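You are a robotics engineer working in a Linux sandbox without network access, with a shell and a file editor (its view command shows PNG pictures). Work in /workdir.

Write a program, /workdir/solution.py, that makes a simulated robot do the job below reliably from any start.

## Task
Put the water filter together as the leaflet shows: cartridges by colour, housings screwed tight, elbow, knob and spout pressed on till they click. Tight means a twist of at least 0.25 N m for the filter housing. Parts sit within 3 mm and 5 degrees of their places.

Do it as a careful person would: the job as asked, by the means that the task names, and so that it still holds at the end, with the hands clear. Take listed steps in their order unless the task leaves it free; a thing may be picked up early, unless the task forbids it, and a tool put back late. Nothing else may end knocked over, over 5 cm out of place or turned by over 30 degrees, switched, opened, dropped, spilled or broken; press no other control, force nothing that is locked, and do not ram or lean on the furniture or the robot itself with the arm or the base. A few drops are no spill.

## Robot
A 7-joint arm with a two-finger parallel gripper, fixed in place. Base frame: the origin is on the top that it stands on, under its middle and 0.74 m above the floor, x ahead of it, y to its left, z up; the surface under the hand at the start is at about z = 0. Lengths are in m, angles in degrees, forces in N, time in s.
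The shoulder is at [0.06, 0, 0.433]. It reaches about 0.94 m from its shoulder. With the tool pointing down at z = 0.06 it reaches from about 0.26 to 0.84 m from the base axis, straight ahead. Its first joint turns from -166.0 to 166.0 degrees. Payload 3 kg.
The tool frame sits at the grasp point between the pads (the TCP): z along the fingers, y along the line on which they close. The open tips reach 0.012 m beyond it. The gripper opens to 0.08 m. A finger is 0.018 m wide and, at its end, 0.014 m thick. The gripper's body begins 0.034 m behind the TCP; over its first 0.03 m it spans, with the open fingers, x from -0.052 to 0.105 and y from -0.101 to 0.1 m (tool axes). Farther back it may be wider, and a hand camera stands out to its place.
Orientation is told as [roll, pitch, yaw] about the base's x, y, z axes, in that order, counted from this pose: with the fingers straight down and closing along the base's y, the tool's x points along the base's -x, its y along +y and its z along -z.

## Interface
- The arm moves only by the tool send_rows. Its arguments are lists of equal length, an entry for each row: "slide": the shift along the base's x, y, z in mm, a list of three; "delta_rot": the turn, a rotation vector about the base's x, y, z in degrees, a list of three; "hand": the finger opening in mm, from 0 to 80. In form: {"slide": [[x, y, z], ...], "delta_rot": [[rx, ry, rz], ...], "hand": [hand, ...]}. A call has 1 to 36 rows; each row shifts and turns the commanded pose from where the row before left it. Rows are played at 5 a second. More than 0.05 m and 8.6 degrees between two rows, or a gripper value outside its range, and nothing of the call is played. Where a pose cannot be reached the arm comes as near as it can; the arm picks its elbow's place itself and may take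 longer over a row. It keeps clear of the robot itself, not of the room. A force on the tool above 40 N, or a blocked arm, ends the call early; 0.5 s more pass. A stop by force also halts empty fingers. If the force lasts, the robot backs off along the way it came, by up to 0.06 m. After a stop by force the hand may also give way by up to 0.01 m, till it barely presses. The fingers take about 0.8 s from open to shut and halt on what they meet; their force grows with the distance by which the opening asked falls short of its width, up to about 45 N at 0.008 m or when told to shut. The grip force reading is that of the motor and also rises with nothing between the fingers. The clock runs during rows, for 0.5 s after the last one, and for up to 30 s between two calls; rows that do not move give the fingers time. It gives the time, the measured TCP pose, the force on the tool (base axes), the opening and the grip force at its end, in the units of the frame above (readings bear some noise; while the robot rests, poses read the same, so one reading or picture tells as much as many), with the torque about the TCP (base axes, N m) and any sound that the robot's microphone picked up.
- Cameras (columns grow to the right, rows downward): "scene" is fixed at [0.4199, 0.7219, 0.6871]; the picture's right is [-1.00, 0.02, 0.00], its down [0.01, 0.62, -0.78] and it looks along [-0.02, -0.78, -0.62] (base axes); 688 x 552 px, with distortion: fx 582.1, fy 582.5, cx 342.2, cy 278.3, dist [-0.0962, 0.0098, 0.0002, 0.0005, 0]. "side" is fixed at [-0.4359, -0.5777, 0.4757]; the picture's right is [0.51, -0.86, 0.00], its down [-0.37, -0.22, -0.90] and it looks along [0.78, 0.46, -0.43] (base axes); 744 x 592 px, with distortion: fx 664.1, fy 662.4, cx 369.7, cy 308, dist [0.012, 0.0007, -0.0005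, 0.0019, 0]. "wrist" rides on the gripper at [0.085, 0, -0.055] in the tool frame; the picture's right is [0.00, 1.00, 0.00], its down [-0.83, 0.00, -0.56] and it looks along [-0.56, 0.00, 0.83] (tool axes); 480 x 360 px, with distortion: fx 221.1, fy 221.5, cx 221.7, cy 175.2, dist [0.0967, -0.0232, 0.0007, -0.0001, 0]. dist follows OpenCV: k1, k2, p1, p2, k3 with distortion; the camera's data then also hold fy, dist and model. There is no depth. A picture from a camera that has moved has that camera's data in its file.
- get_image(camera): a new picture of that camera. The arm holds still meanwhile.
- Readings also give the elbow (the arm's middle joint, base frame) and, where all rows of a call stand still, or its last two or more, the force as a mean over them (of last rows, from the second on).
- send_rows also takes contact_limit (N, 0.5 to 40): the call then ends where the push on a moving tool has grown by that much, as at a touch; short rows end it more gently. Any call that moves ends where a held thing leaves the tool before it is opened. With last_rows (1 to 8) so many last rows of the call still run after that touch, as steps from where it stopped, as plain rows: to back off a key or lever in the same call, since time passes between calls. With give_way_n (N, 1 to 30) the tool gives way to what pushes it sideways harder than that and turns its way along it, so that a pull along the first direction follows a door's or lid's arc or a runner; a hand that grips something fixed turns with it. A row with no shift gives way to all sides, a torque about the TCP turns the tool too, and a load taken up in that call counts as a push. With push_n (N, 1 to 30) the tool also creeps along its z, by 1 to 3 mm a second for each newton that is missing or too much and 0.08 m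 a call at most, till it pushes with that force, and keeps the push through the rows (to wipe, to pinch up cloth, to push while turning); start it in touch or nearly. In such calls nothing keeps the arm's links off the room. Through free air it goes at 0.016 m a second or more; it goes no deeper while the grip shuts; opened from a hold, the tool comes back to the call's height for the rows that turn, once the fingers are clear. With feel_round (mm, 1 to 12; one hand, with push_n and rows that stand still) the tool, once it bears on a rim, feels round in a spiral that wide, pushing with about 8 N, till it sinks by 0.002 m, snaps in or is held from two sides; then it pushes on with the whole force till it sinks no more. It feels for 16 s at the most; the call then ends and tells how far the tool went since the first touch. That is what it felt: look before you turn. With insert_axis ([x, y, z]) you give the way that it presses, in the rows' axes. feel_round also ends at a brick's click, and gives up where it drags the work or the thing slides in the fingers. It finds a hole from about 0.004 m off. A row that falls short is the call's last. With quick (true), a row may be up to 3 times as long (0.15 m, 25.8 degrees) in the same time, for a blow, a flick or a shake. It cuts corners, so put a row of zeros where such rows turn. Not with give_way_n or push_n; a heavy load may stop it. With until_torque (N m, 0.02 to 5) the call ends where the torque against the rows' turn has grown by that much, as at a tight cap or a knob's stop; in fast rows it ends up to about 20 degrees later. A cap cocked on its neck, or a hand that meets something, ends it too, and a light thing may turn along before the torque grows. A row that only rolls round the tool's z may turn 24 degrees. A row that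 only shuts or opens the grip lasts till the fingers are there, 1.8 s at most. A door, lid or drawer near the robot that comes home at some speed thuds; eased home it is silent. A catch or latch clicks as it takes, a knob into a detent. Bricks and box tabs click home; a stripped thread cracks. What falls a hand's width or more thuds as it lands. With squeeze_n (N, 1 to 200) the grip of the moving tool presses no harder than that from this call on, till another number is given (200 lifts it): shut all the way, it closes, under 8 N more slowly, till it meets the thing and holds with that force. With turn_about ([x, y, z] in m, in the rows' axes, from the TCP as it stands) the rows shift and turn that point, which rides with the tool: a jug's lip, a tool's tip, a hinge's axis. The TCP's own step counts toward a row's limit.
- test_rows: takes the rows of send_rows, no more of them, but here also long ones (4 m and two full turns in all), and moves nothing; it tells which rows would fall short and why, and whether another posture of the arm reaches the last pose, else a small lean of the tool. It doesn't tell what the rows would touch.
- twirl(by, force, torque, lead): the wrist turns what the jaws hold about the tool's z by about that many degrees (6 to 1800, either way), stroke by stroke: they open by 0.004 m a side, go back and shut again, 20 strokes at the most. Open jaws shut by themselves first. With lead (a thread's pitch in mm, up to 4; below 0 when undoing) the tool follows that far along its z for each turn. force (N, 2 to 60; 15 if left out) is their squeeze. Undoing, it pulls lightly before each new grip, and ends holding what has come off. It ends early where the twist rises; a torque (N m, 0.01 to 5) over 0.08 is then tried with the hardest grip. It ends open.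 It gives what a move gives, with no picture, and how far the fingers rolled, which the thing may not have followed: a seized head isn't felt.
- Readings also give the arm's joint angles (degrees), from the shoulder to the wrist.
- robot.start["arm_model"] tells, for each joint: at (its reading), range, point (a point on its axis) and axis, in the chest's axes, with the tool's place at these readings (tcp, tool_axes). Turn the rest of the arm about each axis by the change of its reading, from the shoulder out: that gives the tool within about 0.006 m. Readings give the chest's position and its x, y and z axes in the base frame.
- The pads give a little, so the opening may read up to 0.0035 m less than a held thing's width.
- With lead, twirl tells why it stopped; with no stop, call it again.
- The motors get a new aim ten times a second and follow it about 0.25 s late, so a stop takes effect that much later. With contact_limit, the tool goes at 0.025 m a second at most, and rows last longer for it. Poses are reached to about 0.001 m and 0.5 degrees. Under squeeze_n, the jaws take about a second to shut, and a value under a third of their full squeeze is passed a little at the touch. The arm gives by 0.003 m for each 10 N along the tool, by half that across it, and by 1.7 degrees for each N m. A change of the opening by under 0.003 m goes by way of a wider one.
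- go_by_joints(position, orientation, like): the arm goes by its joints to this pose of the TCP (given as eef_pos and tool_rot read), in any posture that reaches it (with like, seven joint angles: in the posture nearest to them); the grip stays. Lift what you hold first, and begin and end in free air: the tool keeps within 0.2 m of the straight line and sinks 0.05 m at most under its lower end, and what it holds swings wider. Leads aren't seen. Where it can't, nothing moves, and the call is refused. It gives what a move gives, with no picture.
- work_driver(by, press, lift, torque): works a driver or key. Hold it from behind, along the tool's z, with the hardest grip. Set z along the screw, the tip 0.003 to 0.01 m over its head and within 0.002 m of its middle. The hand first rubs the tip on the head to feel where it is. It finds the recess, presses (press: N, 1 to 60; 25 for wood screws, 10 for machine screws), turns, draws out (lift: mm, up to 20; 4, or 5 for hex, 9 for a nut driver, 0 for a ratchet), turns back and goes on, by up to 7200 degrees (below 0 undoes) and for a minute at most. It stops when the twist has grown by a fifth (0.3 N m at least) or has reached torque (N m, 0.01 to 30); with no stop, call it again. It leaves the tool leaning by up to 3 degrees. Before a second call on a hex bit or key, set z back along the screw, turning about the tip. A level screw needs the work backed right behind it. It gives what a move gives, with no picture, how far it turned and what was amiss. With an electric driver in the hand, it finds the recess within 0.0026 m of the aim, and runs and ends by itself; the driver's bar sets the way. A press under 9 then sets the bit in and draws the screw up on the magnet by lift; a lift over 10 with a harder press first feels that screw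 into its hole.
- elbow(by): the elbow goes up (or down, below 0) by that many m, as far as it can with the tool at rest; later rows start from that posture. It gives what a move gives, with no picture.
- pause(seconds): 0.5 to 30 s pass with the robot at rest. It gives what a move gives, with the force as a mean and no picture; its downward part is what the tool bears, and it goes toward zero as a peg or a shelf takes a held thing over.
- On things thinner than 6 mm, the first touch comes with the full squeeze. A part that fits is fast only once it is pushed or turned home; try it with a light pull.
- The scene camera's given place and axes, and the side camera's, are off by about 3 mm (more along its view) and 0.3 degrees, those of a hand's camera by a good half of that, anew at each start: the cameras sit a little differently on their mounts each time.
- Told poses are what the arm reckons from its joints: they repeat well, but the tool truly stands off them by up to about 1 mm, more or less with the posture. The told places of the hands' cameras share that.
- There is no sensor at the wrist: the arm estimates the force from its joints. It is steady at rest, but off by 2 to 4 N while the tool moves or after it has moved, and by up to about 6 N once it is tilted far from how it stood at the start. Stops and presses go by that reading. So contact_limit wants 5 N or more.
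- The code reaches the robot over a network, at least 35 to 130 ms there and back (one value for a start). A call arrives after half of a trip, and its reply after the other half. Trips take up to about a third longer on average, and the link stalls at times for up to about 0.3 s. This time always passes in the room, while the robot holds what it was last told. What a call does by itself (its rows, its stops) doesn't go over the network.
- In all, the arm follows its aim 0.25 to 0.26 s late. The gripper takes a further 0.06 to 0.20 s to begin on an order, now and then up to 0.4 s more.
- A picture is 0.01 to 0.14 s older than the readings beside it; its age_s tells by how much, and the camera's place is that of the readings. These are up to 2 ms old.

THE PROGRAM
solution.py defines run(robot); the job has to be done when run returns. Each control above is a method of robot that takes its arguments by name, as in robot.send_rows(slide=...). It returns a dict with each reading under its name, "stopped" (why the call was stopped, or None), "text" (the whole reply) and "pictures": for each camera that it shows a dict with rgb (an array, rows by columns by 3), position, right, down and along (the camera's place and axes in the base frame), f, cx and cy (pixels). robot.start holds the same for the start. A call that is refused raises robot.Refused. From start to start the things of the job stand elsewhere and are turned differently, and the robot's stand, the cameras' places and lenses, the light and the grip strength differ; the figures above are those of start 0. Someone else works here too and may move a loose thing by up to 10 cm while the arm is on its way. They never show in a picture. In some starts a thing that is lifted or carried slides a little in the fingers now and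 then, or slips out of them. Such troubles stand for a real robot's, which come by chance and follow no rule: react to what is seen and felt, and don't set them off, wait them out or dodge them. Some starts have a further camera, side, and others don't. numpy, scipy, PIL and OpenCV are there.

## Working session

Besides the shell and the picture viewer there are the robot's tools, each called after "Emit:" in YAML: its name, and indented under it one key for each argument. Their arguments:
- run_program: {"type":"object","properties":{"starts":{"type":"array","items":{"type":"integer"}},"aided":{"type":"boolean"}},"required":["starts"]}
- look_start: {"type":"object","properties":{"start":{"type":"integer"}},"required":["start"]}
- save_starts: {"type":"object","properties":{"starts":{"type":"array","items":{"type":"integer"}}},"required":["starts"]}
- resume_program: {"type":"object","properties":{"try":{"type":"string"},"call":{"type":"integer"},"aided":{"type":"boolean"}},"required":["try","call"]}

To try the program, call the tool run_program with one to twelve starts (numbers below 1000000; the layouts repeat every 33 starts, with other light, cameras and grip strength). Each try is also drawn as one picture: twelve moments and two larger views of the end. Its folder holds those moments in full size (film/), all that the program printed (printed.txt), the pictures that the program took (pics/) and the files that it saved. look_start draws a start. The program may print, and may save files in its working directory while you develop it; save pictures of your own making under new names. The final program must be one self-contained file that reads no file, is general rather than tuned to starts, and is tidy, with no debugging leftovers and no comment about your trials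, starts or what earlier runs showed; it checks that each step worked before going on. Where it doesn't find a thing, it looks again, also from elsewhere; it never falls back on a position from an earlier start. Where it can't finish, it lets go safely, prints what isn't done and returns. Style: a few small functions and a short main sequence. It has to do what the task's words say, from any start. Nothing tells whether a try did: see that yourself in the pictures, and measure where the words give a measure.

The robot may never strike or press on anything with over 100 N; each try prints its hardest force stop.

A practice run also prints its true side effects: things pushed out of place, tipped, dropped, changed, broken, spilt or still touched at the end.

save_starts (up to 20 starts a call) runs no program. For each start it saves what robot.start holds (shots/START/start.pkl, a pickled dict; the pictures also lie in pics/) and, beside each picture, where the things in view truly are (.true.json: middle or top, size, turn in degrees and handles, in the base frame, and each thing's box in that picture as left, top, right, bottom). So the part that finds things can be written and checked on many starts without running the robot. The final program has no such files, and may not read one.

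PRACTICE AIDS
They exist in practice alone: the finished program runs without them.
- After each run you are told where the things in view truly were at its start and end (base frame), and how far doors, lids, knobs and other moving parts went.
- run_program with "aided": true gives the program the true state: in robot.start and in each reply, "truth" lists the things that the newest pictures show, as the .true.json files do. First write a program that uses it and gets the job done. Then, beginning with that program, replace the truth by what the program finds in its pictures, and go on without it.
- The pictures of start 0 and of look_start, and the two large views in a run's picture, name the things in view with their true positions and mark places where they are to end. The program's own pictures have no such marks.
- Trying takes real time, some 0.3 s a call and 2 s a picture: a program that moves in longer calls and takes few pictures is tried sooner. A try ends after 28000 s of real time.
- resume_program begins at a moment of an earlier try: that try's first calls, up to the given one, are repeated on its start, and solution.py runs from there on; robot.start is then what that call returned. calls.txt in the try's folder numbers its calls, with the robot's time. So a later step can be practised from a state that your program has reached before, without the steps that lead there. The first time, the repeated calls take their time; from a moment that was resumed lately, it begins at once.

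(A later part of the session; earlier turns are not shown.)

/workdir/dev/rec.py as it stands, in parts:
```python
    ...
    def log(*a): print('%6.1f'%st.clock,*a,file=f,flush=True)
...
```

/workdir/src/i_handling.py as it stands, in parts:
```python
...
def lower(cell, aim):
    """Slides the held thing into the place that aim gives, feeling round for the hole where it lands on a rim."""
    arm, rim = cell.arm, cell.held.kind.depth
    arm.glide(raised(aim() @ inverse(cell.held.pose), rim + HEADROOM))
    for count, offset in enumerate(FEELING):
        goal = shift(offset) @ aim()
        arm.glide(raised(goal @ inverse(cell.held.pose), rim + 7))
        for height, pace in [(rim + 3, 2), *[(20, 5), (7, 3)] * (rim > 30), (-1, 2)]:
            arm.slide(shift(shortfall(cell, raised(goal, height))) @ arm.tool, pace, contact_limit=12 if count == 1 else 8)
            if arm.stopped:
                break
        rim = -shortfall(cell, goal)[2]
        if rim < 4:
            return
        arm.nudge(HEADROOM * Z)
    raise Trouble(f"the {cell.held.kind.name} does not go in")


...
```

Emit:
run_program:
  starts: [33,34,36,42,47,53,59,60]
  aided: true

```text
start 33: the program ran to its end; ended at 515 s after 370 calls; force stops 2, the hardest at 40 N; side effects: filter seal2 is still touched; picture: runs/019_start33/film.png
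truly, at the start (base frame, m): filter base middle [0.351, -0.005, 0.032], turned -25.0 degrees; housing seal middle [0.141, -0.194, 0.018], turned -137.0 degrees; white sediment cartridge middle [0.525, 0.044, 0.048], turned -72.0 degrees; cartridge stopper middle [0.356, -0.241, 0.012], turned 142.0 degrees; housing seal middle [0.203, -0.26, 0.018], turned -137.0 degrees; black carbon cartridge middle [0.628, 0.0, 0.048], turned -152.0 degrees; cartridge stopper middle [0.069, -0.447, 0.012], turned 48.0 degrees; housing seal middle [0.264, -0.325, 0.018], turned -137.0 degrees; orange ceramic cartridge middle [0.331, 0.256, 0.048], turned -170.0 degrees; cartridge stopper middle [0.242, -0.122, 0.012], turned -38.0 degrees; inlet screen middle [0.123, -0.272, 0.022], turned 2.0 degrees; filter housing middle [0.491, 0.13, 0.065], turned 101.0 degrees; filter housing middle [0.647, 0.179, 0.065], turned 143.0 degrees; filter housing middle [0.758, 0.056, 0.065], turned -171.0 degrees; inlet elbow middle [-0.106, -0.216, 0.018], turned 81.0 degrees; swan neck spout middle [0.209, -0.398, 0.102], turned 133.0 degrees
truly, at the end (base frame, m): filter base middle [0.378, 0.019, 0.032], turned -70.0 degrees; housing seal middle [0.362, 0.105, 0.034], turned -97.0 degrees; white sediment cartridge middle [0.525, 0.044, 0.048], turned -72.0 degrees; cartridge stopper middle [0.356, -0.241, 0.012], turned 142.0 degrees; housing seal middle [0.392, 0.023, 0.034], turned -81.0 degrees; black carbon cartridge middle [0.628, 0.0, 0.048], turned -152.0 degrees; cartridge stopper middle [0.069, -0.447, 0.012], turned 48.0 degrees; housing seal middle [0.264, -0.327, 0.027], turned -156.0 degrees; orange ceramic cartridge middle [0.331, 0.256, 0.048], turned -170.0 degrees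; cartridge stopper middle [0.242, -0.122, 0.012], turned -38.0 degrees; inlet screen middle [0.124, -0.272, 0.022], turned 2.0 degrees; filter housing middle [0.491, 0.13, 0.065], turned 101.0 degrees; filter housing middle [0.647, 0.179, 0.065], turned 143.0 degrees; filter housing middle [0.758, 0.056, 0.065], turned -171.0 degrees; inlet elbow middle [-0.106, -0.216, 0.018], turned 81.0 degrees; swan neck spout middle [0.21, -0.398, 0.102], turned 133.0 degrees
Attempt 1: the seal does not sit right.
Attempt 2: the seal does not sit right.
Attempt 1: the grip missed the seal.
Attempt 2: the hand fell short: None.
crash TypeError("can't multiply sequence by non-int of type 'numpy.bool'")

start 34: the program ran to its end; ended at 964 s after 658 calls; force stops 1, the hardest at 40 N; side effects: none; picture: runs/019_start34/film.png
truly, at the start (base frame, m): filter base middle [0.4, -0.191, 0.032], turned 46.0 degrees; housing seal middle [0.037, -0.222, 0.018], turned -138.0 degrees; white sediment cartridge middle [0.608, -0.033, 0.048], turned 156.0 degrees; cartridge stopper middle [0.247, -0.393, 0.012], turned -5.0 degrees; housing seal middle [0.097, -0.289, 0.018], turned -138.0 degrees; black carbon cartridge middle [0.633, 0.058, 0.048], turned -162.0 degrees; cartridge stopper middle [0.246, -0.573, 0.012], turned 1.0 degrees; housing seal middle [0.156, -0.357, 0.018], turned -138.0 degrees; orange ceramic cartridge middle [0.376, 0.097, 0.048], turned -55.0 degrees; cartridge stopper middle [0.017, -0.558, 0.012], turned -143.0 degrees; inlet screen middle [0.27, -0.12, 0.014], turned -92.0 degrees; filter housing middle [0.429, 0.255, 0.065], turned -166.0 degrees; filter housing middle [0.528, 0.112, 0.065], turned -107.0 degrees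; filter housing middle [0.711, 0.015, 0.065], turned 128.0 degrees; inlet elbow middle [-0.044, -0.472, 0.018], turned 50.0 degrees; swan neck spout middle [0.099, -0.428, 0.102], turned 131.0 degrees
truly, at the end (base frame, m): filter base middle [0.401, -0.189, 0.032], turned 46.0 degrees; housing seal middle [0.331, -0.241, 0.034], turned -112.0 degrees; white sediment cartridge middle [0.33, -0.241, 0.096], turned 99.0 degrees; cartridge stopper middle [0.33, -0.241, 0.146], turned 22.0 degrees; housing seal middle [0.39, -0.18, 0.034], turned -125.0 degrees; black carbon cartridge middle [0.39, -0.179, 0.096], turned 160.0 degrees; cartridge stopper middle [0.45, -0.117, 0.146], turned 75.0 degrees; housing seal middle [0.45, -0.118, 0.034], turned -157.0 degrees; orange ceramic cartridge middle [0.451, -0.117, 0.096], turned -54.0 degrees; cartridge stopper middle [0.39, -0.179, 0.146], turned -95.0 degrees; inlet screen middle [0.27, -0.12, 0.014], turned -92.0 degrees; filter housing middle [0.331, -0.241, 0.101], turned 110.0 degrees; filter housing middle [0.528, 0.112, 0.065], turned -107.0 degrees; filter housing middle [0.711, 0.015, 0.065], turned 128.0 degrees; inlet elbow middle [-0.044, -0.472, 0.018], turned 50.0 degrees; swan neck spout middle [0.099, -0.428, 0.102], turned 131.0 degrees
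Attempt 1: the seal does not sit right.
Attempt 2: the seal does not sit right.
Attempt 1: the seal does not sit right.
Attempt 1: the housing is not tight.
crash RuntimeError('dev stop')

start 36: the program ran to its end; ended at 338 s after 213 calls; force stops 0; side effects: none; picture: runs/019_start36/film.png
truly, at the start (base frame, m): filter base middle [0.24, 0.243, 0.032], turned -89.0 degrees; housing seal middle [0.175, -0.002, 0.018], turned -90.0 degrees; white sediment cartridge middle [0.25, 0.5, 0.048], turned 147.0 degrees; cartridge stopper middle [0.41, 0.119, 0.012], turned 91.0 degrees; housing seal middle [0.265, -0.002, 0.018], turned -90.0 degrees; black carbon cartridge middle [0.388, 0.412, 0.048], turned 43.0 degrees; cartridge stopper middle [0.447, -0.09, 0.012], turned 74.0 degrees; housing seal middle [0.355, -0.002, 0.018], turned -90.0 degrees; orange ceramic cartridge middle [-0.006, 0.397, 0.048], turned 15.0 degrees; cartridge stopper middle [0.349, 0.15, 0.012], turned -27.0 degrees; inlet screen middle [-0.007, -0.159, 0.014], turned 91.0 degrees; filter housing middle [0.125, 0.626, 0.065], turned -105.0 degrees; filter housing middle [0.152, 0.47, 0.065], turned -91.0 degrees; filter housing middle [0.416, 0.536, 0.065], turned -46.0 degrees; inlet elbow middle [0.262, -0.147, 0.026], turned 147.0 degrees; swan neck spout middle [0.37, -0.092, 0.102], turned 180.0 degrees
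truly, at the end (base frame, m): filter base middle [0.209, 0.332, 0.032], turned -59.0 degrees; housing seal middle [0.175, -0.002, 0.018], turned -90.0 degrees; white sediment cartridge middle [0.25, 0.5, 0.048], turned 147.0 degrees; cartridge stopper middle [0.41, 0.119, 0.012], turned 91.0 degrees; housing seal middle [0.265, -0.002, 0.018], turned -90.0 degrees; black carbon cartridge middle [0.388, 0.412, 0.048], turned 43.0 degrees; cartridge stopper middle [0.447, -0.09, 0.012], turned 74.0 degrees; housing seal middle [0.355, -0.002, 0.018], turned -90.0 degrees; orange ceramic cartridge middle [-0.006, 0.397, 0.048], turned 15.0 degrees; cartridge stopper middle [0.349, 0.15, 0.012], turned -27.0 degrees; inlet screen middle [-0.007, -0.159, 0.014], turned 91.0 degrees; filter housing middle [0.125, 0.626, 0.065], turned -105.0 degrees; filter housing middle [0.04, 0.521, 0.065], turned -76.0 degrees; filter housing middle [0.416, 0.536, 0.065], turned -46.0 degrees; inlet elbow middle [0.262, -0.147, 0.026], turned 147.0 degrees; swan neck spout middle [0.377, -0.094, 0.102], turned 172.0 degrees
Attempt 1: go_by_joints was refused: it found no way there; nothing moved.
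Attempt 2: the arm can't reach in this way.
crash RuntimeError('dev stop')

start 42: the program ran to its end; ended at 383 s after 252 calls; force stops 0; side effects: none; picture: runs/019_start42/film.png
truly, at the start (base frame, m): filter base middle [0.212, 0.162, 0.032], turned -84.0 degrees; housing seal middle [0.174, -0.089, 0.018], turned -87.0 degrees; white sediment cartridge middle [0.334, 0.319, 0.048], turned 82.0 degrees; cartridge stopper middle [0.246, -0.218, 0.02], turned -125.0 degrees; housing seal middle [0.264, -0.085, 0.018], turned -87.0 degrees; black carbon cartridge middle [0.361, 0.241, 0.048], turned -147.0 degrees; cartridge stopper middle [0.305, -0.193, 0.02], turned -115.0 degrees; housing seal middle [0.354, -0.081, 0.018], turned -87.0 degrees; orange ceramic cartridge middle [0.171, 0.401, 0.048], turned 57.0 degrees; cartridge stopper middle [0.371, -0.317, 0.012], turned 37.0 degrees; inlet screen middle [0.282, -0.308, 0.014], turned -10.0 degrees; filter housing middle [0.037, 0.476, 0.065], turned 136.0 degrees; filter housing middle [0.186, 0.497, 0.065], turned -124.0 degrees; filter housing middle [0.407, 0.495, 0.065], turned 138.0 degrees; inlet elbow middle [0.172, -0.29, 0.014], turned -151.0 degrees; swan neck spout middle [0.374, -0.17, 0.102], turned -177.0 degrees
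truly, at the end (base frame, m): filter base middle [0.271, 0.199, 0.032], turned -48.0 degrees; housing seal middle [0.174, -0.089, 0.018], turned -87.0 degrees; white sediment cartridge middle [0.334, 0.319, 0.048], turned 82.0 degrees; cartridge stopper middle [0.246, -0.218, 0.02], turned -125.0 degrees; housing seal middle [0.264, -0.085, 0.018], turned -87.0 degrees; black carbon cartridge middle [0.361, 0.241, 0.048], turned -147.0 degrees; cartridge stopper middle [0.305, -0.193, 0.02], turned -115.0 degrees; housing seal middle [0.354, -0.081, 0.018], turned -87.0 degrees; orange ceramic cartridge middle [0.171, 0.401, 0.048], turned 57.0 degrees; cartridge stopper middle [0.371, -0.317, 0.012], turned 37.0 degrees; inlet screen middle [0.282, -0.308, 0.014], turned -10.0 degrees; filter housing middle [0.037, 0.476, 0.065], turned 136.0 degrees; filter housing middle [0.186, 0.497, 0.065], turned -124.0 degrees; filter housing middle [0.407, 0.495, 0.065], turned 138.0 degrees; inlet elbow middle [0.172, -0.29, 0.014], turned -151.0 degrees; swan neck spout middle [0.374, -0.17, 0.102], turned -177.0 degrees
Attempt 1: the hand fell short: None.
Attempt 1: go_by_joints was refused: it found no way there; nothing moved.
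crash RuntimeError('dev stop')

start 47: the program ran to its end; ended at 798 s after 569 calls; force stops 3, the hardest at 40 N; side effects: none; picture: runs/019_start47/film.png
truly, at the start (base frame, m): filter base middle [0.234, 0.306, 0.032], turned 171.0 degrees; housing seal middle [0.2, 0.074, 0.018], turned -84.0 degrees; white sediment cartridge middle [0.329, 0.437, 0.048], turned 51.0 degrees; cartridge stopper middle [0.271, 0.005, 0.02], turned -59.0 degrees; housing seal middle [0.289, 0.083, 0.018], turned -84.0 degrees; black carbon cartridge middle [0.413, 0.439, 0.048], turned -94.0 degrees; cartridge stopper middle [0.552, 0.048, 0.012], turned 29.0 degrees; housing seal middle [0.379, 0.092, 0.018], turned -84.0 degrees; orange ceramic cartridge middle [0.126, 0.461, 0.048], turned -21.0 degrees; cartridge stopper middle [0.281, -0.205, 0.012], turned -2.0 degrees; inlet screen middle [0.475, -0.104, 0.014], turned -165.0 degrees; filter housing middle [0.133, 0.572, 0.065], turned -3.0 degrees; filter housing middle [0.284, 0.649, 0.065], turned 45.0 degrees; filter housing middle [0.421, 0.646, 0.065], turned 173.0 degrees; inlet elbow middle [0.309, -0.108, 0.014], turned 179.0 degrees; swan neck spout middle [0.403, 0.004, 0.102], turned -174.0 degrees
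truly, at the end (base frame, m): filter base middle [0.233, 0.306, 0.032], turned 171.0 degrees; housing seal middle [0.315, 0.278, 0.034], turned -51.0 degrees; white sediment cartridge middle [0.315, 0.278, 0.096], turned -130.0 degrees; cartridge stopper middle [0.275, 0.007, 0.021], turned -60.0 degrees; housing seal middle [0.231, 0.291, 0.034], turned -39.0 degrees; black carbon cartridge middle [0.231, 0.292, 0.096], turned -87.0 degrees; cartridge stopper middle [0.552, 0.048, 0.012], turned 29.0 degrees; housing seal middle [0.146, 0.305, 0.034], turned -80.0 degrees; orange ceramic cartridge middle [0.146, 0.306, 0.096], turned 105.0 degrees; cartridge stopper middle [0.281, -0.205, 0.012], turned -2.0 degrees; inlet screen middle [0.475, -0.104, 0.014], turned -165.0 degrees; filter housing middle [0.133, 0.572, 0.065], turned -3.0 degrees; filter housing middle [0.284, 0.649, 0.065], turned 45.0 degrees; filter housing middle [0.421, 0.646, 0.065], turned 173.0 degrees; inlet elbow middle [0.309, -0.108, 0.014], turned 179.0 degrees; swan neck spout middle [0.404, 0.005, 0.102], turned -175.0 degrees
Attempt 1: the grip missed the seal.
Attempt 2: the grip missed the seal.
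Attempt 3: the seal does not sit right.
Attempt 4: there is no room to work over the base.
crash RuntimeError('dev stop')

start 53: the program ran to its end; ended at 1311 s after 739 calls; force stops 1, the hardest at 40 N; side effects: filter screen is still touched; picture: runs/019_start53/film.png
truly, at the start (base frame, m): filter base middle [0.232, 0.139, 0.032], turned 106.0 degrees; housing seal middle [0.157, -0.15, 0.018], turned -86.0 degrees; white sediment cartridge middle [0.422, 0.38, 0.048], turned 154.0 degrees; cartridge stopper middle [0.462, -0.127, 0.012], turned -136.0 degrees; housing seal middle [0.246, -0.144, 0.018], turned -86.0 degrees; black carbon cartridge middle [0.426, 0.28, 0.048], turned -21.0 degrees; cartridge stopper middle [0.29, -0.375, 0.012], turned -133.0 degrees; housing seal middle [0.336, -0.138, 0.018], turned -86.0 degrees; orange ceramic cartridge middle [0.132, 0.369, 0.048], turned 6.0 degrees; cartridge stopper middle [0.457, 0.079, 0.012], turned -24.0 degrees; inlet screen middle [0.452, -0.315, 0.014], turned -95.0 degrees; filter housing middle [0.181, 0.468, 0.065], turned 79.0 degrees; filter housing middle [0.298, 0.484, 0.065], turned 160.0 degrees; filter housing middle [0.5, 0.437, 0.065], turned 8.0 degrees; inlet elbow middle [0.221, -0.283, 0.026], turned -176.0 degrees; swan neck spout middle [0.357, -0.227, 0.102], turned -176.0 degrees
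truly, at the end (base frame, m): filter base middle [0.307, 0.235, 0.032], turned 119.0 degrees; housing seal middle [0.336, 0.153, 0.034], turned -23.0 degrees; white sediment cartridge middle [0.336, 0.152, 0.096], turned -47.0 degrees; cartridge stopper middle [0.295, 0.228, 0.146], turned -74.0 degrees; housing seal middle [0.295, 0.228, 0.034], turned -27.0 degrees; black carbon cartridge middle [0.295, 0.228, 0.096], turned 35.0 degrees; cartridge stopper middle [0.253, 0.303, 0.146], turned -4.0 degrees; housing seal middle [0.254, 0.303, 0.034], turned -79.0 degrees; orange ceramic cartridge middle [0.254, 0.304, 0.096], turned -8.0 degrees; cartridge stopper middle [0.336, 0.152, 0.146], turned 27.0 degrees; inlet screen middle [0.353, 0.101, 0.076], turned -62.0 degrees; filter housing middle [0.336, 0.153, 0.101], turned 59.0 degrees; filter housing middle [0.295, 0.228, 0.101], turned 142.0 degrees; filter housing middle [0.253, 0.303, 0.101], turned -14.0 degrees; inlet elbow middle [0.221, -0.283, 0.026], turned -176.0 degrees; swan neck spout middle [0.358, -0.226, 0.102], turned -176.0 degrees
Attempt 1: the housing is not tight.
Attempt 2: the housing is not tight.
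Attempt 3: the housing is not tight.
crash TypeError("can't multiply sequence by non-int of type 'numpy.bool'")

start 59: the program ran to its end; ended at 1077 s after 616 calls; force stops 0; side effects: filter screen is still touched; picture: runs/019_start59/film.png
truly, at the start (base frame, m): filter base middle [0.339, 0.393, 0.032], turned -83.0 degrees; housing seal middle [0.225, 0.148, 0.018], turned -90.0 degrees; white sediment cartridge middle [0.335, 0.648, 0.048], turned 88.0 degrees; cartridge stopper middle [0.193, 0.318, 0.012], turned 175.0 degrees; housing seal middle [0.315, 0.148, 0.018], turned -90.0 degrees; black carbon cartridge middle [0.522, 0.657, 0.048], turned -2.0 degrees; cartridge stopper middle [0.492, 0.075, 0.012], turned 159.0 degrees; housing seal middle [0.405, 0.148, 0.018], turned -90.0 degrees; orange ceramic cartridge middle [0.155, 0.556, 0.048], turned 95.0 degrees; cartridge stopper middle [0.462, 0.248, 0.012], turned 166.0 degrees; inlet screen middle [0.464, -0.082, 0.014], turned -93.0 degrees; filter housing middle [0.204, 0.714, 0.065], turned 94.0 degrees; filter housing middle [0.282, 0.758, 0.065], turned -88.0 degrees; filter housing middle [0.44, 0.76, 0.065], turned -61.0 degrees; inlet elbow middle [0.244, -0.057, 0.018], turned -57.0 degrees; swan neck spout middle [0.42, 0.058, 0.102], turned 180.0 degrees
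truly, at the end (base frame, m): filter base middle [0.338, 0.392, 0.032], turned -83.0 degrees; housing seal middle [0.341, 0.479, 0.034], turned -38.0 degrees; white sediment cartridge middle [0.342, 0.479, 0.096], turned 89.0 degrees; cartridge stopper middle [0.342, 0.479, 0.146], turned 165.0 degrees; housing seal middle [0.352, 0.394, 0.034], turned -28.0 degrees; black carbon cartridge middle [0.353, 0.394, 0.096], turned 53.0 degrees; cartridge stopper middle [0.352, 0.394, 0.146], turned -157.0 degrees; housing seal middle [0.363, 0.308, 0.034], turned 154.0 degrees; orange ceramic cartridge middle [0.363, 0.308, 0.096], turned -167.0 degrees; cartridge stopper middle [0.363, 0.308, 0.146], turned -162.0 degrees; inlet screen middle [0.333, 0.543, 0.074], turned -26.0 degrees; filter housing middle [0.341, 0.479, 0.101], turned -174.0 degrees; filter housing middle [0.352, 0.394, 0.101], turned 105.0 degrees; filter housing middle [0.363, 0.309, 0.101], turned 117.0 degrees; inlet elbow middle [0.244, -0.057, 0.018], turned -57.0 degrees; swan neck spout middle [0.42, 0.058, 0.102], turned 180.0 degrees
Attempt 1: the housing is not tight.
crash TypeError("can't multiply sequence by non-int of type 'numpy.bool'")

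start 60: the program ran to its end; ended at 498 s after 335 calls; force stops 0; side effects: none; picture: runs/019_start60/film.png
truly, at the start (base frame, m): filter base middle [0.265, -0.063, 0.032], turned -135.0 degrees; housing seal middle [0.052, -0.196, 0.018], turned -135.0 degrees; white sediment cartridge middle [0.442, 0.079, 0.048], turned -167.0 degrees; cartridge stopper middle [-0.001, -0.33, 0.02], turned -76.0 degrees; housing seal middle [0.115, -0.26, 0.018], turned -135.0 degrees; black carbon cartridge middle [0.394, -0.091, 0.048], turned -28.0 degrees; cartridge stopper middle [0.221, -0.457, 0.012], turned -63.0 degrees; housing seal middle [0.179, -0.323, 0.018], turned -135.0 degrees; orange ceramic cartridge middle [0.274, 0.184, 0.048], turned 136.0 degrees; cartridge stopper middle [0.032, -0.447, 0.012], turned 112.0 degrees; inlet screen middle [0.308, -0.177, 0.014], turned -34.0 degrees; filter housing middle [0.352, 0.235, 0.065], turned 166.0 degrees; filter housing middle [0.424, 0.176, 0.065], turned -130.0 degrees; filter housing middle [0.53, 0.013, 0.065], turned -102.0 degrees; inlet elbow middle [-0.132, -0.301, 0.018], turned 151.0 degrees; swan neck spout middle [0.126, -0.398, 0.102], turned 135.0 degrees
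truly, at the end (base frame, m): filter base middle [0.265, -0.063, 0.032], turned -135.0 degrees; housing seal middle [0.052, -0.196, 0.018], turned -135.0 degrees; white sediment cartridge middle [0.442, 0.079, 0.048], turned -167.0 degrees; cartridge stopper middle [-0.001, -0.33, 0.02], turned -76.0 degrees; housing seal middle [0.115, -0.26, 0.018], turned -135.0 degrees; black carbon cartridge middle [0.16, -0.48, 0.048], turned -94.0 degrees; cartridge stopper middle [0.221, -0.457, 0.012], turned -63.0 degrees; housing seal middle [0.179, -0.323, 0.018], turned -135.0 degrees; orange ceramic cartridge middle [0.274, 0.184, 0.048], turned 136.0 degrees; cartridge stopper middle [0.032, -0.447, 0.012], turned 112.0 degrees; inlet screen middle [0.331, -0.124, 0.01], turned -28.0 degrees; filter housing middle [0.352, 0.235, 0.065], turned 166.0 degrees; filter housing middle [0.424, 0.176, 0.065], turned -130.0 degrees; filter housing middle [0.53, 0.013, 0.065], turned -102.0 degrees; inlet elbow middle [-0.132, -0.301, 0.018], turned 151.0 degrees; swan neck spout middle [0.126, -0.398, 0.102], turned 135.0 degrees
Attempt 1: the screen is not where it was.
Attempt 2: there is no way to grip the screen.
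Attempt 3: there is no way to grip the screen.
Attempt 4: there is no way to grip the screen.
crash RuntimeError('dev stop')
```

```bash
cd /workdir; cat > dev/sum.sh <<'EOF'
for r in /workdir/runs/$1*; do echo "== $(basename $r) fitted $(ls $r | grep -c fit_) $(grep -o 'real time.*' $r/log.txt)"; grep -E "TROUBLE|Error|>> (reposition|coax)|left the|slip|thud|crack|pop" $r/log.txt | cut -c1-130; done
EOF
bash dev/sum.sh 019
```

```text
== 019_start33 fitted 2 real time 711 cpu 66
 247.8 >> coax_seal  <seal 363.0 104.3 31.7 lean 0.0 yaw -69.9 L0.00> -86.0 14.0 32.0 lean 0.0 yaw 0.0 ->  (0s)
 273.3 >> coax_seal  <seal 362.5 103.7 31.7 lean 0.0 yaw -70.3 L0.00> -86.0 14.0 32.0 lean 0.0 yaw 0.0 ->  (0s)
 280.4 TROUBLE the seal does not sit right
 318.3 >> coax_seal  <seal 362.3 103.8 31.7 lean 0.0 yaw -70.2 L0.70> -86.0 14.0 32.0 lean 0.0 yaw 0.0 ->  (0s)
 340.2 >> coax_seal  <seal 363.5 103.7 31.7 lean 0.0 yaw -70.1 L0.70> -86.0 14.0 32.0 lean 0.0 yaw 0.0 ->  (0s)
 347.1 TROUBLE the seal does not sit right
 426.8 >> coax_seal  <seal 392.0 23.1 31.7 lean 0.0 yaw -70.0 L0.00> 0.0 14.0 32.0 lean 0.0 yaw 0.0 ->  (0s)
 462.7 TROUBLE the grip missed the seal
 506.2 TROUBLE the hand fell short: None
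TypeError: can't multiply sequence by non-int of type 'numpy.bool'
== 019_start34 fitted 10 real time 1397 cpu 86
 213.7 >> coax_seal  <seal 330.5 -242.8 32.0 lean 0.0 yaw 46.2 L0.00> -86.0 14.0 32.0 lean 0.0 yaw 0.0 ->  (0s)
 281.0 >> coax_seal  <seal 390.6 -180.4 32.0 lean 0.0 yaw 46.1 L0.00> 0.0 14.0 32.0 lean 0.0 yaw 0.0 ->  (0s)
 303.2 >> coax_seal  <seal 390.4 -180.4 32.0 lean 0.0 yaw 46.1 L0.00> 0.0 14.0 32.0 lean 0.0 yaw 0.0 ->  (0s)
 308.9 TROUBLE the seal does not sit right
 343.5 >> coax_seal  <seal 390.5 -180.5 32.0 lean 0.0 yaw 46.1 L0.80> 0.0 14.0 32.0 lean 0.0 yaw 0.0 ->  (0s)
 364.7 >> coax_seal  <seal 390.5 -180.5 32.0 lean 0.0 yaw 46.0 L0.80> 0.0 14.0 32.0 lean 0.0 yaw 0.0 ->  (0s)
 370.3 TROUBLE the seal does not sit right
 405.6 >> coax_seal  <seal 390.6 -180.9 32.0 lean 0.0 yaw 46.3 L0.78> 0.0 14.0 32.0 lean 0.0 yaw 0.0 ->  (0s)
 468.4 >> coax_seal  <seal 450.0 -118.3 32.0 lean 0.0 yaw 46.1 L0.00> 86.0 14.0 32.0 lean 0.0 yaw 0.0 ->  (0s)
 488.0 >> coax_seal  <seal 450.8 -118.3 32.0 lean 0.0 yaw 46.2 L0.00> 86.0 14.0 32.0 lean 0.0 yaw 0.0 ->  (0s)
 494.1 TROUBLE the seal does not sit right
 528.5 >> coax_seal  <seal 449.9 -118.4 32.0 lean 0.0 yaw 46.2 L0.84> 86.0 14.0 32.0 lean 0.0 yaw 0.0 ->  (0s)
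 551.8 >> coax_seal  <seal 450.0 -118.3 32.0 lean 0.0 yaw 46.1 L0.84> 86.0 14.0 32.0 lean 0.0 yaw 0.0 ->  (0s)
 934.3 TROUBLE the housing is not tight
 963.6 TROUBLE the housing is not tight
    if st.troubles>st.most: raise RuntimeError('dev stop')
RuntimeError: dev stop
== 019_start36 fitted 0 real time 503 cpu 62
 212.6 >> reposition  <housing 151.9 469.7 -1.4 lean 0.1 yaw 5.4 L0.65>   -> <housing 40.0 520.0 0.1 lean 0.1 yaw 20.2 L0.00> (1s)
 255.0 TROUBLE go_by_joints was refused: it found no way there; nothing moved
 255.0 TROUBLE go_by_joints was refused: it found no way there; nothing moved
 255.0 TROUBLE go_by_joints was refused: it found no way there; nothing moved
 297.1 TROUBLE the arm can't reach in this way
 338.2 TROUBLE go_by_joints was refused: it found no way there; nothing moved
    if st.troubles>st.most: raise RuntimeError('dev stop')
RuntimeError: dev stop
== 019_start42 fitted 0 real time 564 cpu 87
 161.8 TROUBLE the hand fell short: None
 348.8 TROUBLE go_by_joints was refused: it found no way there; nothing moved
 348.8 TROUBLE go_by_joints was refused: it found no way there; nothing moved
 348.8 TROUBLE go_by_joints was refused: it found no way there; nothing moved
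 383.2 TROUBLE there is no free way for the arm
    if st.troubles>st.most: raise RuntimeError('dev stop')
RuntimeError: dev stop
== 019_start47 fitted 6 real time 1102 cpu 121
 184.9 >> coax_seal  <seal 315.8 277.2 31.9 lean 0.0 yaw -189.4 L0.00> -86.0 14.0 32.0 lean 0.0 yaw 0.0 ->  (0s)
 248.8 >> coax_seal  <seal 231.1 291.4 31.9 lean 0.0 yaw -189.4 L0.00> 0.0 14.0 32.0 lean 0.0 yaw 0.0 ->  (0s)
 278.3 TROUBLE the grip missed the seal
 327.7 TROUBLE the grip missed the seal
 406.7 >> coax_seal  <seal 146.2 305.4 31.9 lean 0.0 yaw -189.3 L0.00> 86.0 14.0 32.0 lean 0.0 yaw 0.0 ->  (0s)
 426.8 >> coax_seal  <seal 146.5 305.3 31.9 lean 0.0 yaw -189.4 L0.00> 86.0 14.0 32.0 lean 0.0 yaw 0.0 ->  (0s)
 431.2 TROUBLE the seal does not sit right
 631.7 TROUBLE there is no room to work over the base
 666.7 >> coax_seal  <seal 146.5 305.3 32.0 lean 0.0 yaw -189.4 L0.81> 86.0 14.0 32.0 lean 0.0 yaw 0.0 ->  (0s)
 797.8 TROUBLE there is no free way for the arm
    if st.troubles>st.most: raise RuntimeError('dev stop')
RuntimeError: dev stop
== 019_start53 fitted 12 real time 2084 cpu 116
 312.9 >> coax_seal  <seal 300.6 233.1 32.1 lean 0.0 yaw -239.3 L0.00> 0.0 14.0 32.0 lean 0.0 yaw 0.0 ->  (0s)
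 383.9 >> coax_seal  <seal 257.0 306.6 32.1 lean 0.0 yaw -239.1 L0.00> 86.0 14.0 32.0 lean 0.0 yaw 0.0 ->  (0s)
 780.4 TROUBLE the housing is not tight
 811.0 TROUBLE the housing is not tight
 841.5 TROUBLE the housing is not tight
TypeError: can't multiply sequence by non-int of type 'numpy.bool'
== 019_start59 fitted 12 real time 1773 cpu 85
 206.8 >> coax_seal  <seal 342.6 480.0 32.0 lean 0.0 yaw -83.1 L0.00> -86.0 14.0 32.0 lean 0.0 yaw 0.0 ->  (0s)
 270.8 >> coax_seal  <seal 354.3 393.7 32.0 lean 0.0 yaw -83.1 L0.00> 0.0 14.0 32.0 lean 0.0 yaw 0.0 ->  (0s)
 341.0 >> coax_seal  <seal 364.2 308.9 32.0 lean 0.0 yaw -83.1 L0.00> 86.0 14.0 32.0 lean 0.0 yaw 0.0 ->  (0s)
1009.4 TROUBLE the housing is not tight
TypeError: can't multiply sequence by non-int of type 'numpy.bool'
== 019_start60 fitted 0 real time 729 cpu 122
 175.8 >> reposition  <black cartridge 393.6 -91.0 -0.6 lean 0.5 yaw -4.0 L0.85>   -> <black cartridge 160.0 -480.0 0.6 lean 0.2 y
 199.1 TROUBLE the screen is not where it was
 224.7 TROUBLE there is no way to grip the screen
 246.1 TROUBLE there is no way to grip the screen
 475.5 TROUBLE there is no way to grip the screen
 498.3 TROUBLE there is no way to grip the screen
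    if st.troubles>st.most: raise RuntimeError('dev stop')
RuntimeError: dev stop
```

```bash
cd /workdir/runs; sed -i 's/\* (rim > 30)/* bool(rim > 30)/' ../src/i_handling.py; for s in 33 34 47; do echo == $s; grep -E ">> (scrutinise +<seal|coax|set_in)|TROUBLE|stopped in.*40|w [0-9.]+ stopped.*above" 019_start$s/log.txt | sed -E 's/>> scrutinise +<seal [^>]*> -> /S /; s/>> coax_seal.*/coax/; s/>> set_in.*-> /in /' | cut -c1-100 | head -19; done; grep -h "force on the tool\|F rose\|F .* 40" 019_start*/log.txt | grep stopped | cut -c1-220 | head
```

```text
== 33
 183.4 S <seal 141.6 -195.7 16.0 lean 0.0 yaw -3.3 L0.59>  (1s)
 215.7 in <seal 362.9 104.2 52.0 lean 0.1 yaw 40.2 L0.00> (1s)
 226.1 S <seal 362.8 104.5 44.0 lean 0.1 yaw 37.7 L0.76>  (1s)
 247.8 coax
 256.6 S <seal 362.0 104.0 34.7 lean 0.0 yaw -76.2 L0.79>  (1s)
 273.3 coax
 280.4 S <seal 362.2 104.4 35.2 lean 0.0 yaw -65.1 L0.78>  (1s)
 280.4 TROUBLE the seal does not sit right
 297.9 S <seal 362.2 103.4 34.7 lean 0.0 yaw -61.5 L0.70>  (1s)
 302.5 S <seal 362.0 103.6 34.7 lean 0.0 yaw -69.1 L0.71>  (1s)
 318.3 coax
 325.1 S <seal 362.6 105.2 35.2 lean 0.0 yaw -63.9 L0.77>  (1s)
 340.2 coax
 347.1 S <seal 362.4 104.9 34.7 lean 0.0 yaw -66.6 L0.83>  (1s)
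 347.1 TROUBLE the seal does not sit right
 362.6 S <seal 362.1 103.9 34.2 lean 0.0 yaw -68.4 L0.76>  (1s)
 367.2 S <seal 362.2 104.0 34.2 lean 0.0 yaw -66.7 L0.73>  (1s)
 378.9 S <seal 202.3 -261.4 16.0 lean 0.0 yaw -6.9 L0.62>  (1s)
 404.9 in <seal 392.8 24.7 50.3 lean 0.3 yaw 49.9 L0.00> (1s)
== 34
 162.1 S <seal 37.0 -221.9 16.0 lean 0.0 yaw -10.3 L0.64>  (1s)
 190.9 in <seal 330.4 -243.2 51.5 lean 0.1 yaw 16.0 L0.00> (1s)
 198.4 S <seal 331.2 -242.5 40.5 lean 0.1 yaw 7.8 L0.82>  (1s)
 213.7 coax
 219.4 S <seal 330.6 -242.9 34.5 lean 0.0 yaw 52.3 L0.77>  (1s)
 232.1 S <seal 96.7 -289.9 16.0 lean 0.0 yaw 12.1 L0.59>  (1s)
 258.4 in <seal 391.0 -179.8 50.1 lean 0.1 yaw 35.9 L0.00> (1s)
 265.1 S <seal 389.9 -179.4 43.0 lean 20.5 yaw 48.1 L0.85>  (1s)
 281.0 coax
 286.6 S <seal 390.8 -177.2 43.7 lean 22.2 yaw 55.8 L0.79>  (1s)
 303.2 coax
 308.9 S <seal 390.4 -178.0 43.2 lean 21.4 yaw 48.5 L0.80>  (1s)
 308.9 TROUBLE the seal does not sit right
 324.7 S <seal 389.7 -177.4 41.2 lean 21.4 yaw 39.3 L0.80>  (1s)
 328.8 S <seal 390.1 -177.6 42.2 lean 21.4 yaw 40.8 L0.80>  (1s)
 343.5 coax
 349.2 S <seal 391.0 -178.2 41.1 lean 14.9 yaw 47.8 L0.81>  (1s)
 364.7 coax
 370.3 S <seal 391.1 -180.3 41.3 lean 14.8 yaw 54.4 L0.83>  (1s)
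== 47
 139.7 S <seal 199.5 73.3 16.0 lean 0.0 yaw -0.3 L0.65>  (1s)
 164.4 in <seal 316.7 278.9 51.3 lean 0.2 yaw 30.5 L0.00> (1s)
 171.5 S <seal 316.5 277.5 41.5 lean 14.4 yaw 21.5 L0.82>  (1s)
 184.9 coax
 190.4 S <seal 315.3 277.6 33.9 lean 0.0 yaw -190.1 L0.77>  (1s)
 196.5 S <seal 289.2 83.1 16.0 lean 0.0 yaw -0.0 L0.48>  (1s)
 224.9 in <seal 231.4 292.4 51.3 lean 0.0 yaw 50.6 L0.00> (1s)
 232.2 S <seal 231.2 291.4 41.3 lean 15.3 yaw 53.2 L0.82>  (1s)
 248.8 coax
 255.6 S <seal 231.2 290.6 33.4 lean 0.0 yaw -187.6 L0.77>  (1s)
 259.7 S <seal 377.9 91.6 16.0 lean 0.0 yaw -0.5 L0.66>  (1s)
 276.9 #194 send 0.0 0.0 0.0 n1 | p 360.2 109.9 31.2 r -0 25 50 F 2 -1 2 w 8.2 stopped in row 1: F p
 278.3 TROUBLE the grip missed the seal
 302.4 S <seal 380.1 93.8 16.0 lean 0.0 yaw 2.1 L0.68>  (1s)
 309.2 S <seal 379.9 94.5 16.0 lean 0.0 yaw -9.9 L0.66>  (1s)
 326.9 #229 send 0.0 0.0 0.0 n1 | p 359.3 108.9 29.7 r -1 25 60 F -0 1 2 w 10.9 stopped in row 1: F 
 327.7 TROUBLE the grip missed the seal
 350.3 S <seal 382.7 97.5 16.0 lean 0.0 yaw 13.0 L0.68>  (1s)
 353.8 S <seal 382.4 96.9 16.0 lean 0.0 yaw 9.0 L0.66>  (1s)
 420.9 #299 send 0.0 0.0 0.0 n1 | p 392.1 23.5 45.3 r -0 -0 23 F 1 -1 -0 w 58.1 stopped in row 1: F passed its limit at 40 N (the readings are from after the stop); 
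 461.7 #327 send 0.0 0.0 0.0 n1 | p 264.3 -300.0 31.4 r -1 24 3 F 3 0 3 w 8.4 stopped in row 1: F passed its limit at 40 N (the readings are from after the stop); 
 433.2 #304 send 0.0 0.0 0.0 n1 | p 158.5 -330.5 31.7 r -0 25 -1 F -1 -0 1 w 4.2 stopped in row 1: F passed its limit at 40 N (the readings are from after the stop); 
 276.9 #194 send 0.0 0.0 0.0 n1 | p 360.2 109.9 31.2 r -0 25 50 F 2 -1 2 w 8.2 stopped in row 1: F passed its limit at 40 N (the readings are from after the stop); 
 326.9 #229 send 0.0 0.0 0.0 n1 | p 359.3 108.9 29.7 r -1 25 60 F -0 1 2 w 10.9 stopped in row 1: F passed its limit at 40 N (the readings are from after the stop); 
 369.9 #260 send 0.0 0.0 0.0 n1 | p 359.1 109.6 31.0 r 0 25 69 F 1 -0 3 w 3.4 stopped in row 1: F passed its limit at 40 N (the readings are from after the stop); 
 216.6 #136 send 0.0 0.0 0.0 n1 | p 141.6 -170.2 31.1 r 1 35 -42 F 1 -2 2 w 4.2 stopped in row 1: F passed its limit at 40 N (the readings are from after the stop); 
```

```bash
cd /workdir/runs; awk '$1>186 && $1<219' 019_start34/log.txt | grep -v "view\|refit\|   base" | cut -c1-140 | tail -24; grep -A14 "twir" 019_start53/log.txt | grep -v "view\|>> refit" | cut -c1-260 | head -24
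```

```text
 186.8 #116 send 0.4 -0.3 -3.7 n2 | p 313.3 -263.6 66.0 r 1 24 -44 F -2 1 0 w 5.2
 188.1 #117 send 0.2 0.1 -3.6 n2 | p 313.2 -263.5 63.3 r 1 24 -44 F -2 0 1 w 5.2 stopped in row 2: F changed by as much as was asked; the co
 188.1 >> lower   ->  (0s)
 189.3 #118 send 0.0 0.0 0.0 n1 | p 313.3 -263.5 63.3 r 1 24 -44 F -2 -0 -1 w 10.4
 190.9 #119 send 24.1 -25.0 77.6 n5 | p 337.2 -288.7 141.1 r 1 24 -44 F -0 1 -1 w 10.4
 190.9 >> set_in  -86.0 14.0 32.0 lean 0.0 yaw 0.0 -> <seal 330.4 -243.2 51.5 lean 0.1 yaw 16.0 L0.00> (1s)
 192.6 #120 send 0.0 0.0 0.0 n1 | p 337.2 -288.7 140.9 r 1 24 -44 F -1 1 -2 w 80.0
 194.2 #121 go_b dq 2 | p 320.3 -234.5 176.4 r -0 9 -40 F -1 0 -1 w 80.0
 198.4 #123 go_b dq 0 | p 323.2 -282.8 170.2 r 0 -4 80 F -0 -0 -0 w 80.0
 198.4 >> scrutinise  <seal 330.4 -243.2 51.5 lean 0.1 yaw 16.0 L0.00> -> <seal 331.2 -242.5 40.5 lean 0.1 yaw 7.8 L0.82>  (1s)
 198.4 >> is_seated  <seal 331.2 -242.5 40.5 lean 0.1 yaw 7.8 L0.00> -86.0 14.0 32.0 lean 0.0 yaw 0.0 -> False (0s)
 199.8 #125 send 0.0 0.0 0.0 n1 | p 323.2 -282.8 170.0 r 0 -4 80 F -0 0 -0 w 62.0
 201.9 #126 go_b dq 0 | p 330.8 -241.9 135.6 r 0 -0 44 F 0 -0 2 w 62.0
 203.3 #129 send -0.1 -0.9 -59.6 n3 | p 331.3 -243.0 76.4 r -0 0 44 F -0 1 2 w 62.0
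 205.5 #130 send -0.6 0.2 -30.9 n8 | p 330.3 -243.3 45.2 r 0 -0 44 F 1 1 0 w 62.0
 206.8 #131 send 0.2 0.5 0.3 n1 | p 330.4 -243.4 45.0 r 0 -0 44 F 1 1 0 w 56.8
 207.8 #132 send 0.0 0.0 0.0 n1 | p 330.8 -242.2 45.1 r 0 -0 44 F 1 0 -0 w 61.8
 208.7 #133 send -0.3 -0.6 23.4 n2 | p 330.1 -243.5 68.9 r 0 0 44 F -1 0 -0 w 61.8
 209.7 #134 send 0.0 0.0 0.0 n1 | p 330.1 -243.5 68.8 r 0 0 44 F -1 0 0 w 48.8
 212.1 #135 send 0.4 0.7 -23.3 n8 | p 331.2 -242.7 49.5 r -0 0 44 F 0 0 1 w 48.8 stopped in row 8: F changed by as much as was asked; the co
 213.7 #136 send -0.7 -0.1 81.0 n5 | p 329.9 -242.4 130.6 r -0 -0 44 F 0 -0 -2 w 48.8
 213.7 >> coax_seal  <seal 330.5 -242.8 32.0 lean 0.0 yaw 46.2 L0.00> -86.0 14.0 32.0 lean 0.0 yaw 0.0 ->  (0s)
 214.9 #137 send 0.0 0.0 0.0 n1 | p 330.0 -242.5 130.4 r -0 -0 44 F -0 -0 -2 w 79.8
 216.3 #138 go_b dq 2 | p 299.3 -268.5 150.8 r 0 -4 40 F 0 -0 -1 w 79.8
 750.6 #493 twir {'by': 1500, 'force': 30, 'torque': 0.45, 'lead': 2.7} | p 338.2 154.5 144.4 r 0 -1 -122 F -0 -0 -1 w 65.1 fingers rolled: 1080.0 strokes: 7
 770.8 #494 twir {'by': 1500, 'force': 30, 'torque': 0.45, 'lead': 2.7} | p 338.0 154.5 144.2 r 0 0 48 F 1 2 1 w 65.1 fingers rolled: 2.0 strokes: 2 stopped: the twist at the wrist rose to the torque asked for
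 772.4 #495 send 0.2 0.0 85.0 n5 | p 338.3 154.7 229.2 r 0 0 48 F -0 0 -0 w 65.1
 773.4 #496 send 0.0 0.0 0.0 n1 | p 338.3 154.6 229.0 r 0 0 48 F -0 -0 -0 w 80.1
 774.9 #497 go_b dq 1 | p 337.2 119.0 244.5 r 0 9 80 F 2 1 2 w 80.1
 779.0 #499 go_b dq 3 | p 463.1 206.8 305.0 r -6 -20 -175 F 0 -1 1 w 80.1
 780.4 #500 go_b dq 3 | p 412.4 158.4 167.7 r -0 -18 -180 F 0 -2 3 w 80.1
 780.4    base 311.3 238.2 0.1 lean 0.0 yaw -239.9
 780.4 TROUBLE the housing is not tight
 782.2 #502 send 26.1 -0.3 80.9 n5 | p 438.0 158.1 248.6 r 0 -18 180 F 1 0 0 w 80.1
 782.2 >> back_off  ->  (0s)
 783.2 #503 send 0.0 0.0 0.0 n1 | p 438.1 158.1 248.5 r 0 -18 -180 F 1 -0 0 w 62.9
 787.4 #504 go_b dq 1 | p 342.4 156.9 234.8 r 0 -0 60 F 1 -0 1 w 62.9
--
 803.2 #509 twir {'by': 1500, 'force': 30, 'torque': 0.45, 'lead': 2.7} | p 340.9 157.7 151.0 r 0 -0 47 F -1 -1 2 w 66.0 fingers rolled: 1.0 strokes: 2 stopped: the twist at the wrist rose to the torque asked for
 804.8 #510 send 0.0 -0.2 85.0 n5 | p 339.8 157.2 235.8 r 0 -0 47 F 0 -1 2 w 66.0
 805.8 #511 send 0.0 0.0 0.0 n1 | p 340.7 157.7 235.7 r 0 -0 47 F 0 0 2 w 80.1
 807.1 #512 go_b dq 0 | p 322.8 122.1 243.1 r -0 9 60 F 1 1 0 w 80.1
 811.0 #514 go_b dq 3 | p 417.1 129.8 229.7 r -0 -4 160 F -0 -1 1 w 80.1
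 811.0    base 311.2 236.9 0.1 lean 0.0 yaw -240.2
 811.0 TROUBLE the housing is not tight
 812.8 #516 send 5.4 -2.1 84.8 n5 | p 422.2 127.6 314.8 r -0 -4 160 F 1 -1 0 w 80.1
 812.8 >> back_off  ->  (0s)
 813.8 #517 send 0.0 0.0 0.0 n1 | p 422.2 127.7 314.6 r -0 -4 160 F 2 -0 0 w 62.9
```

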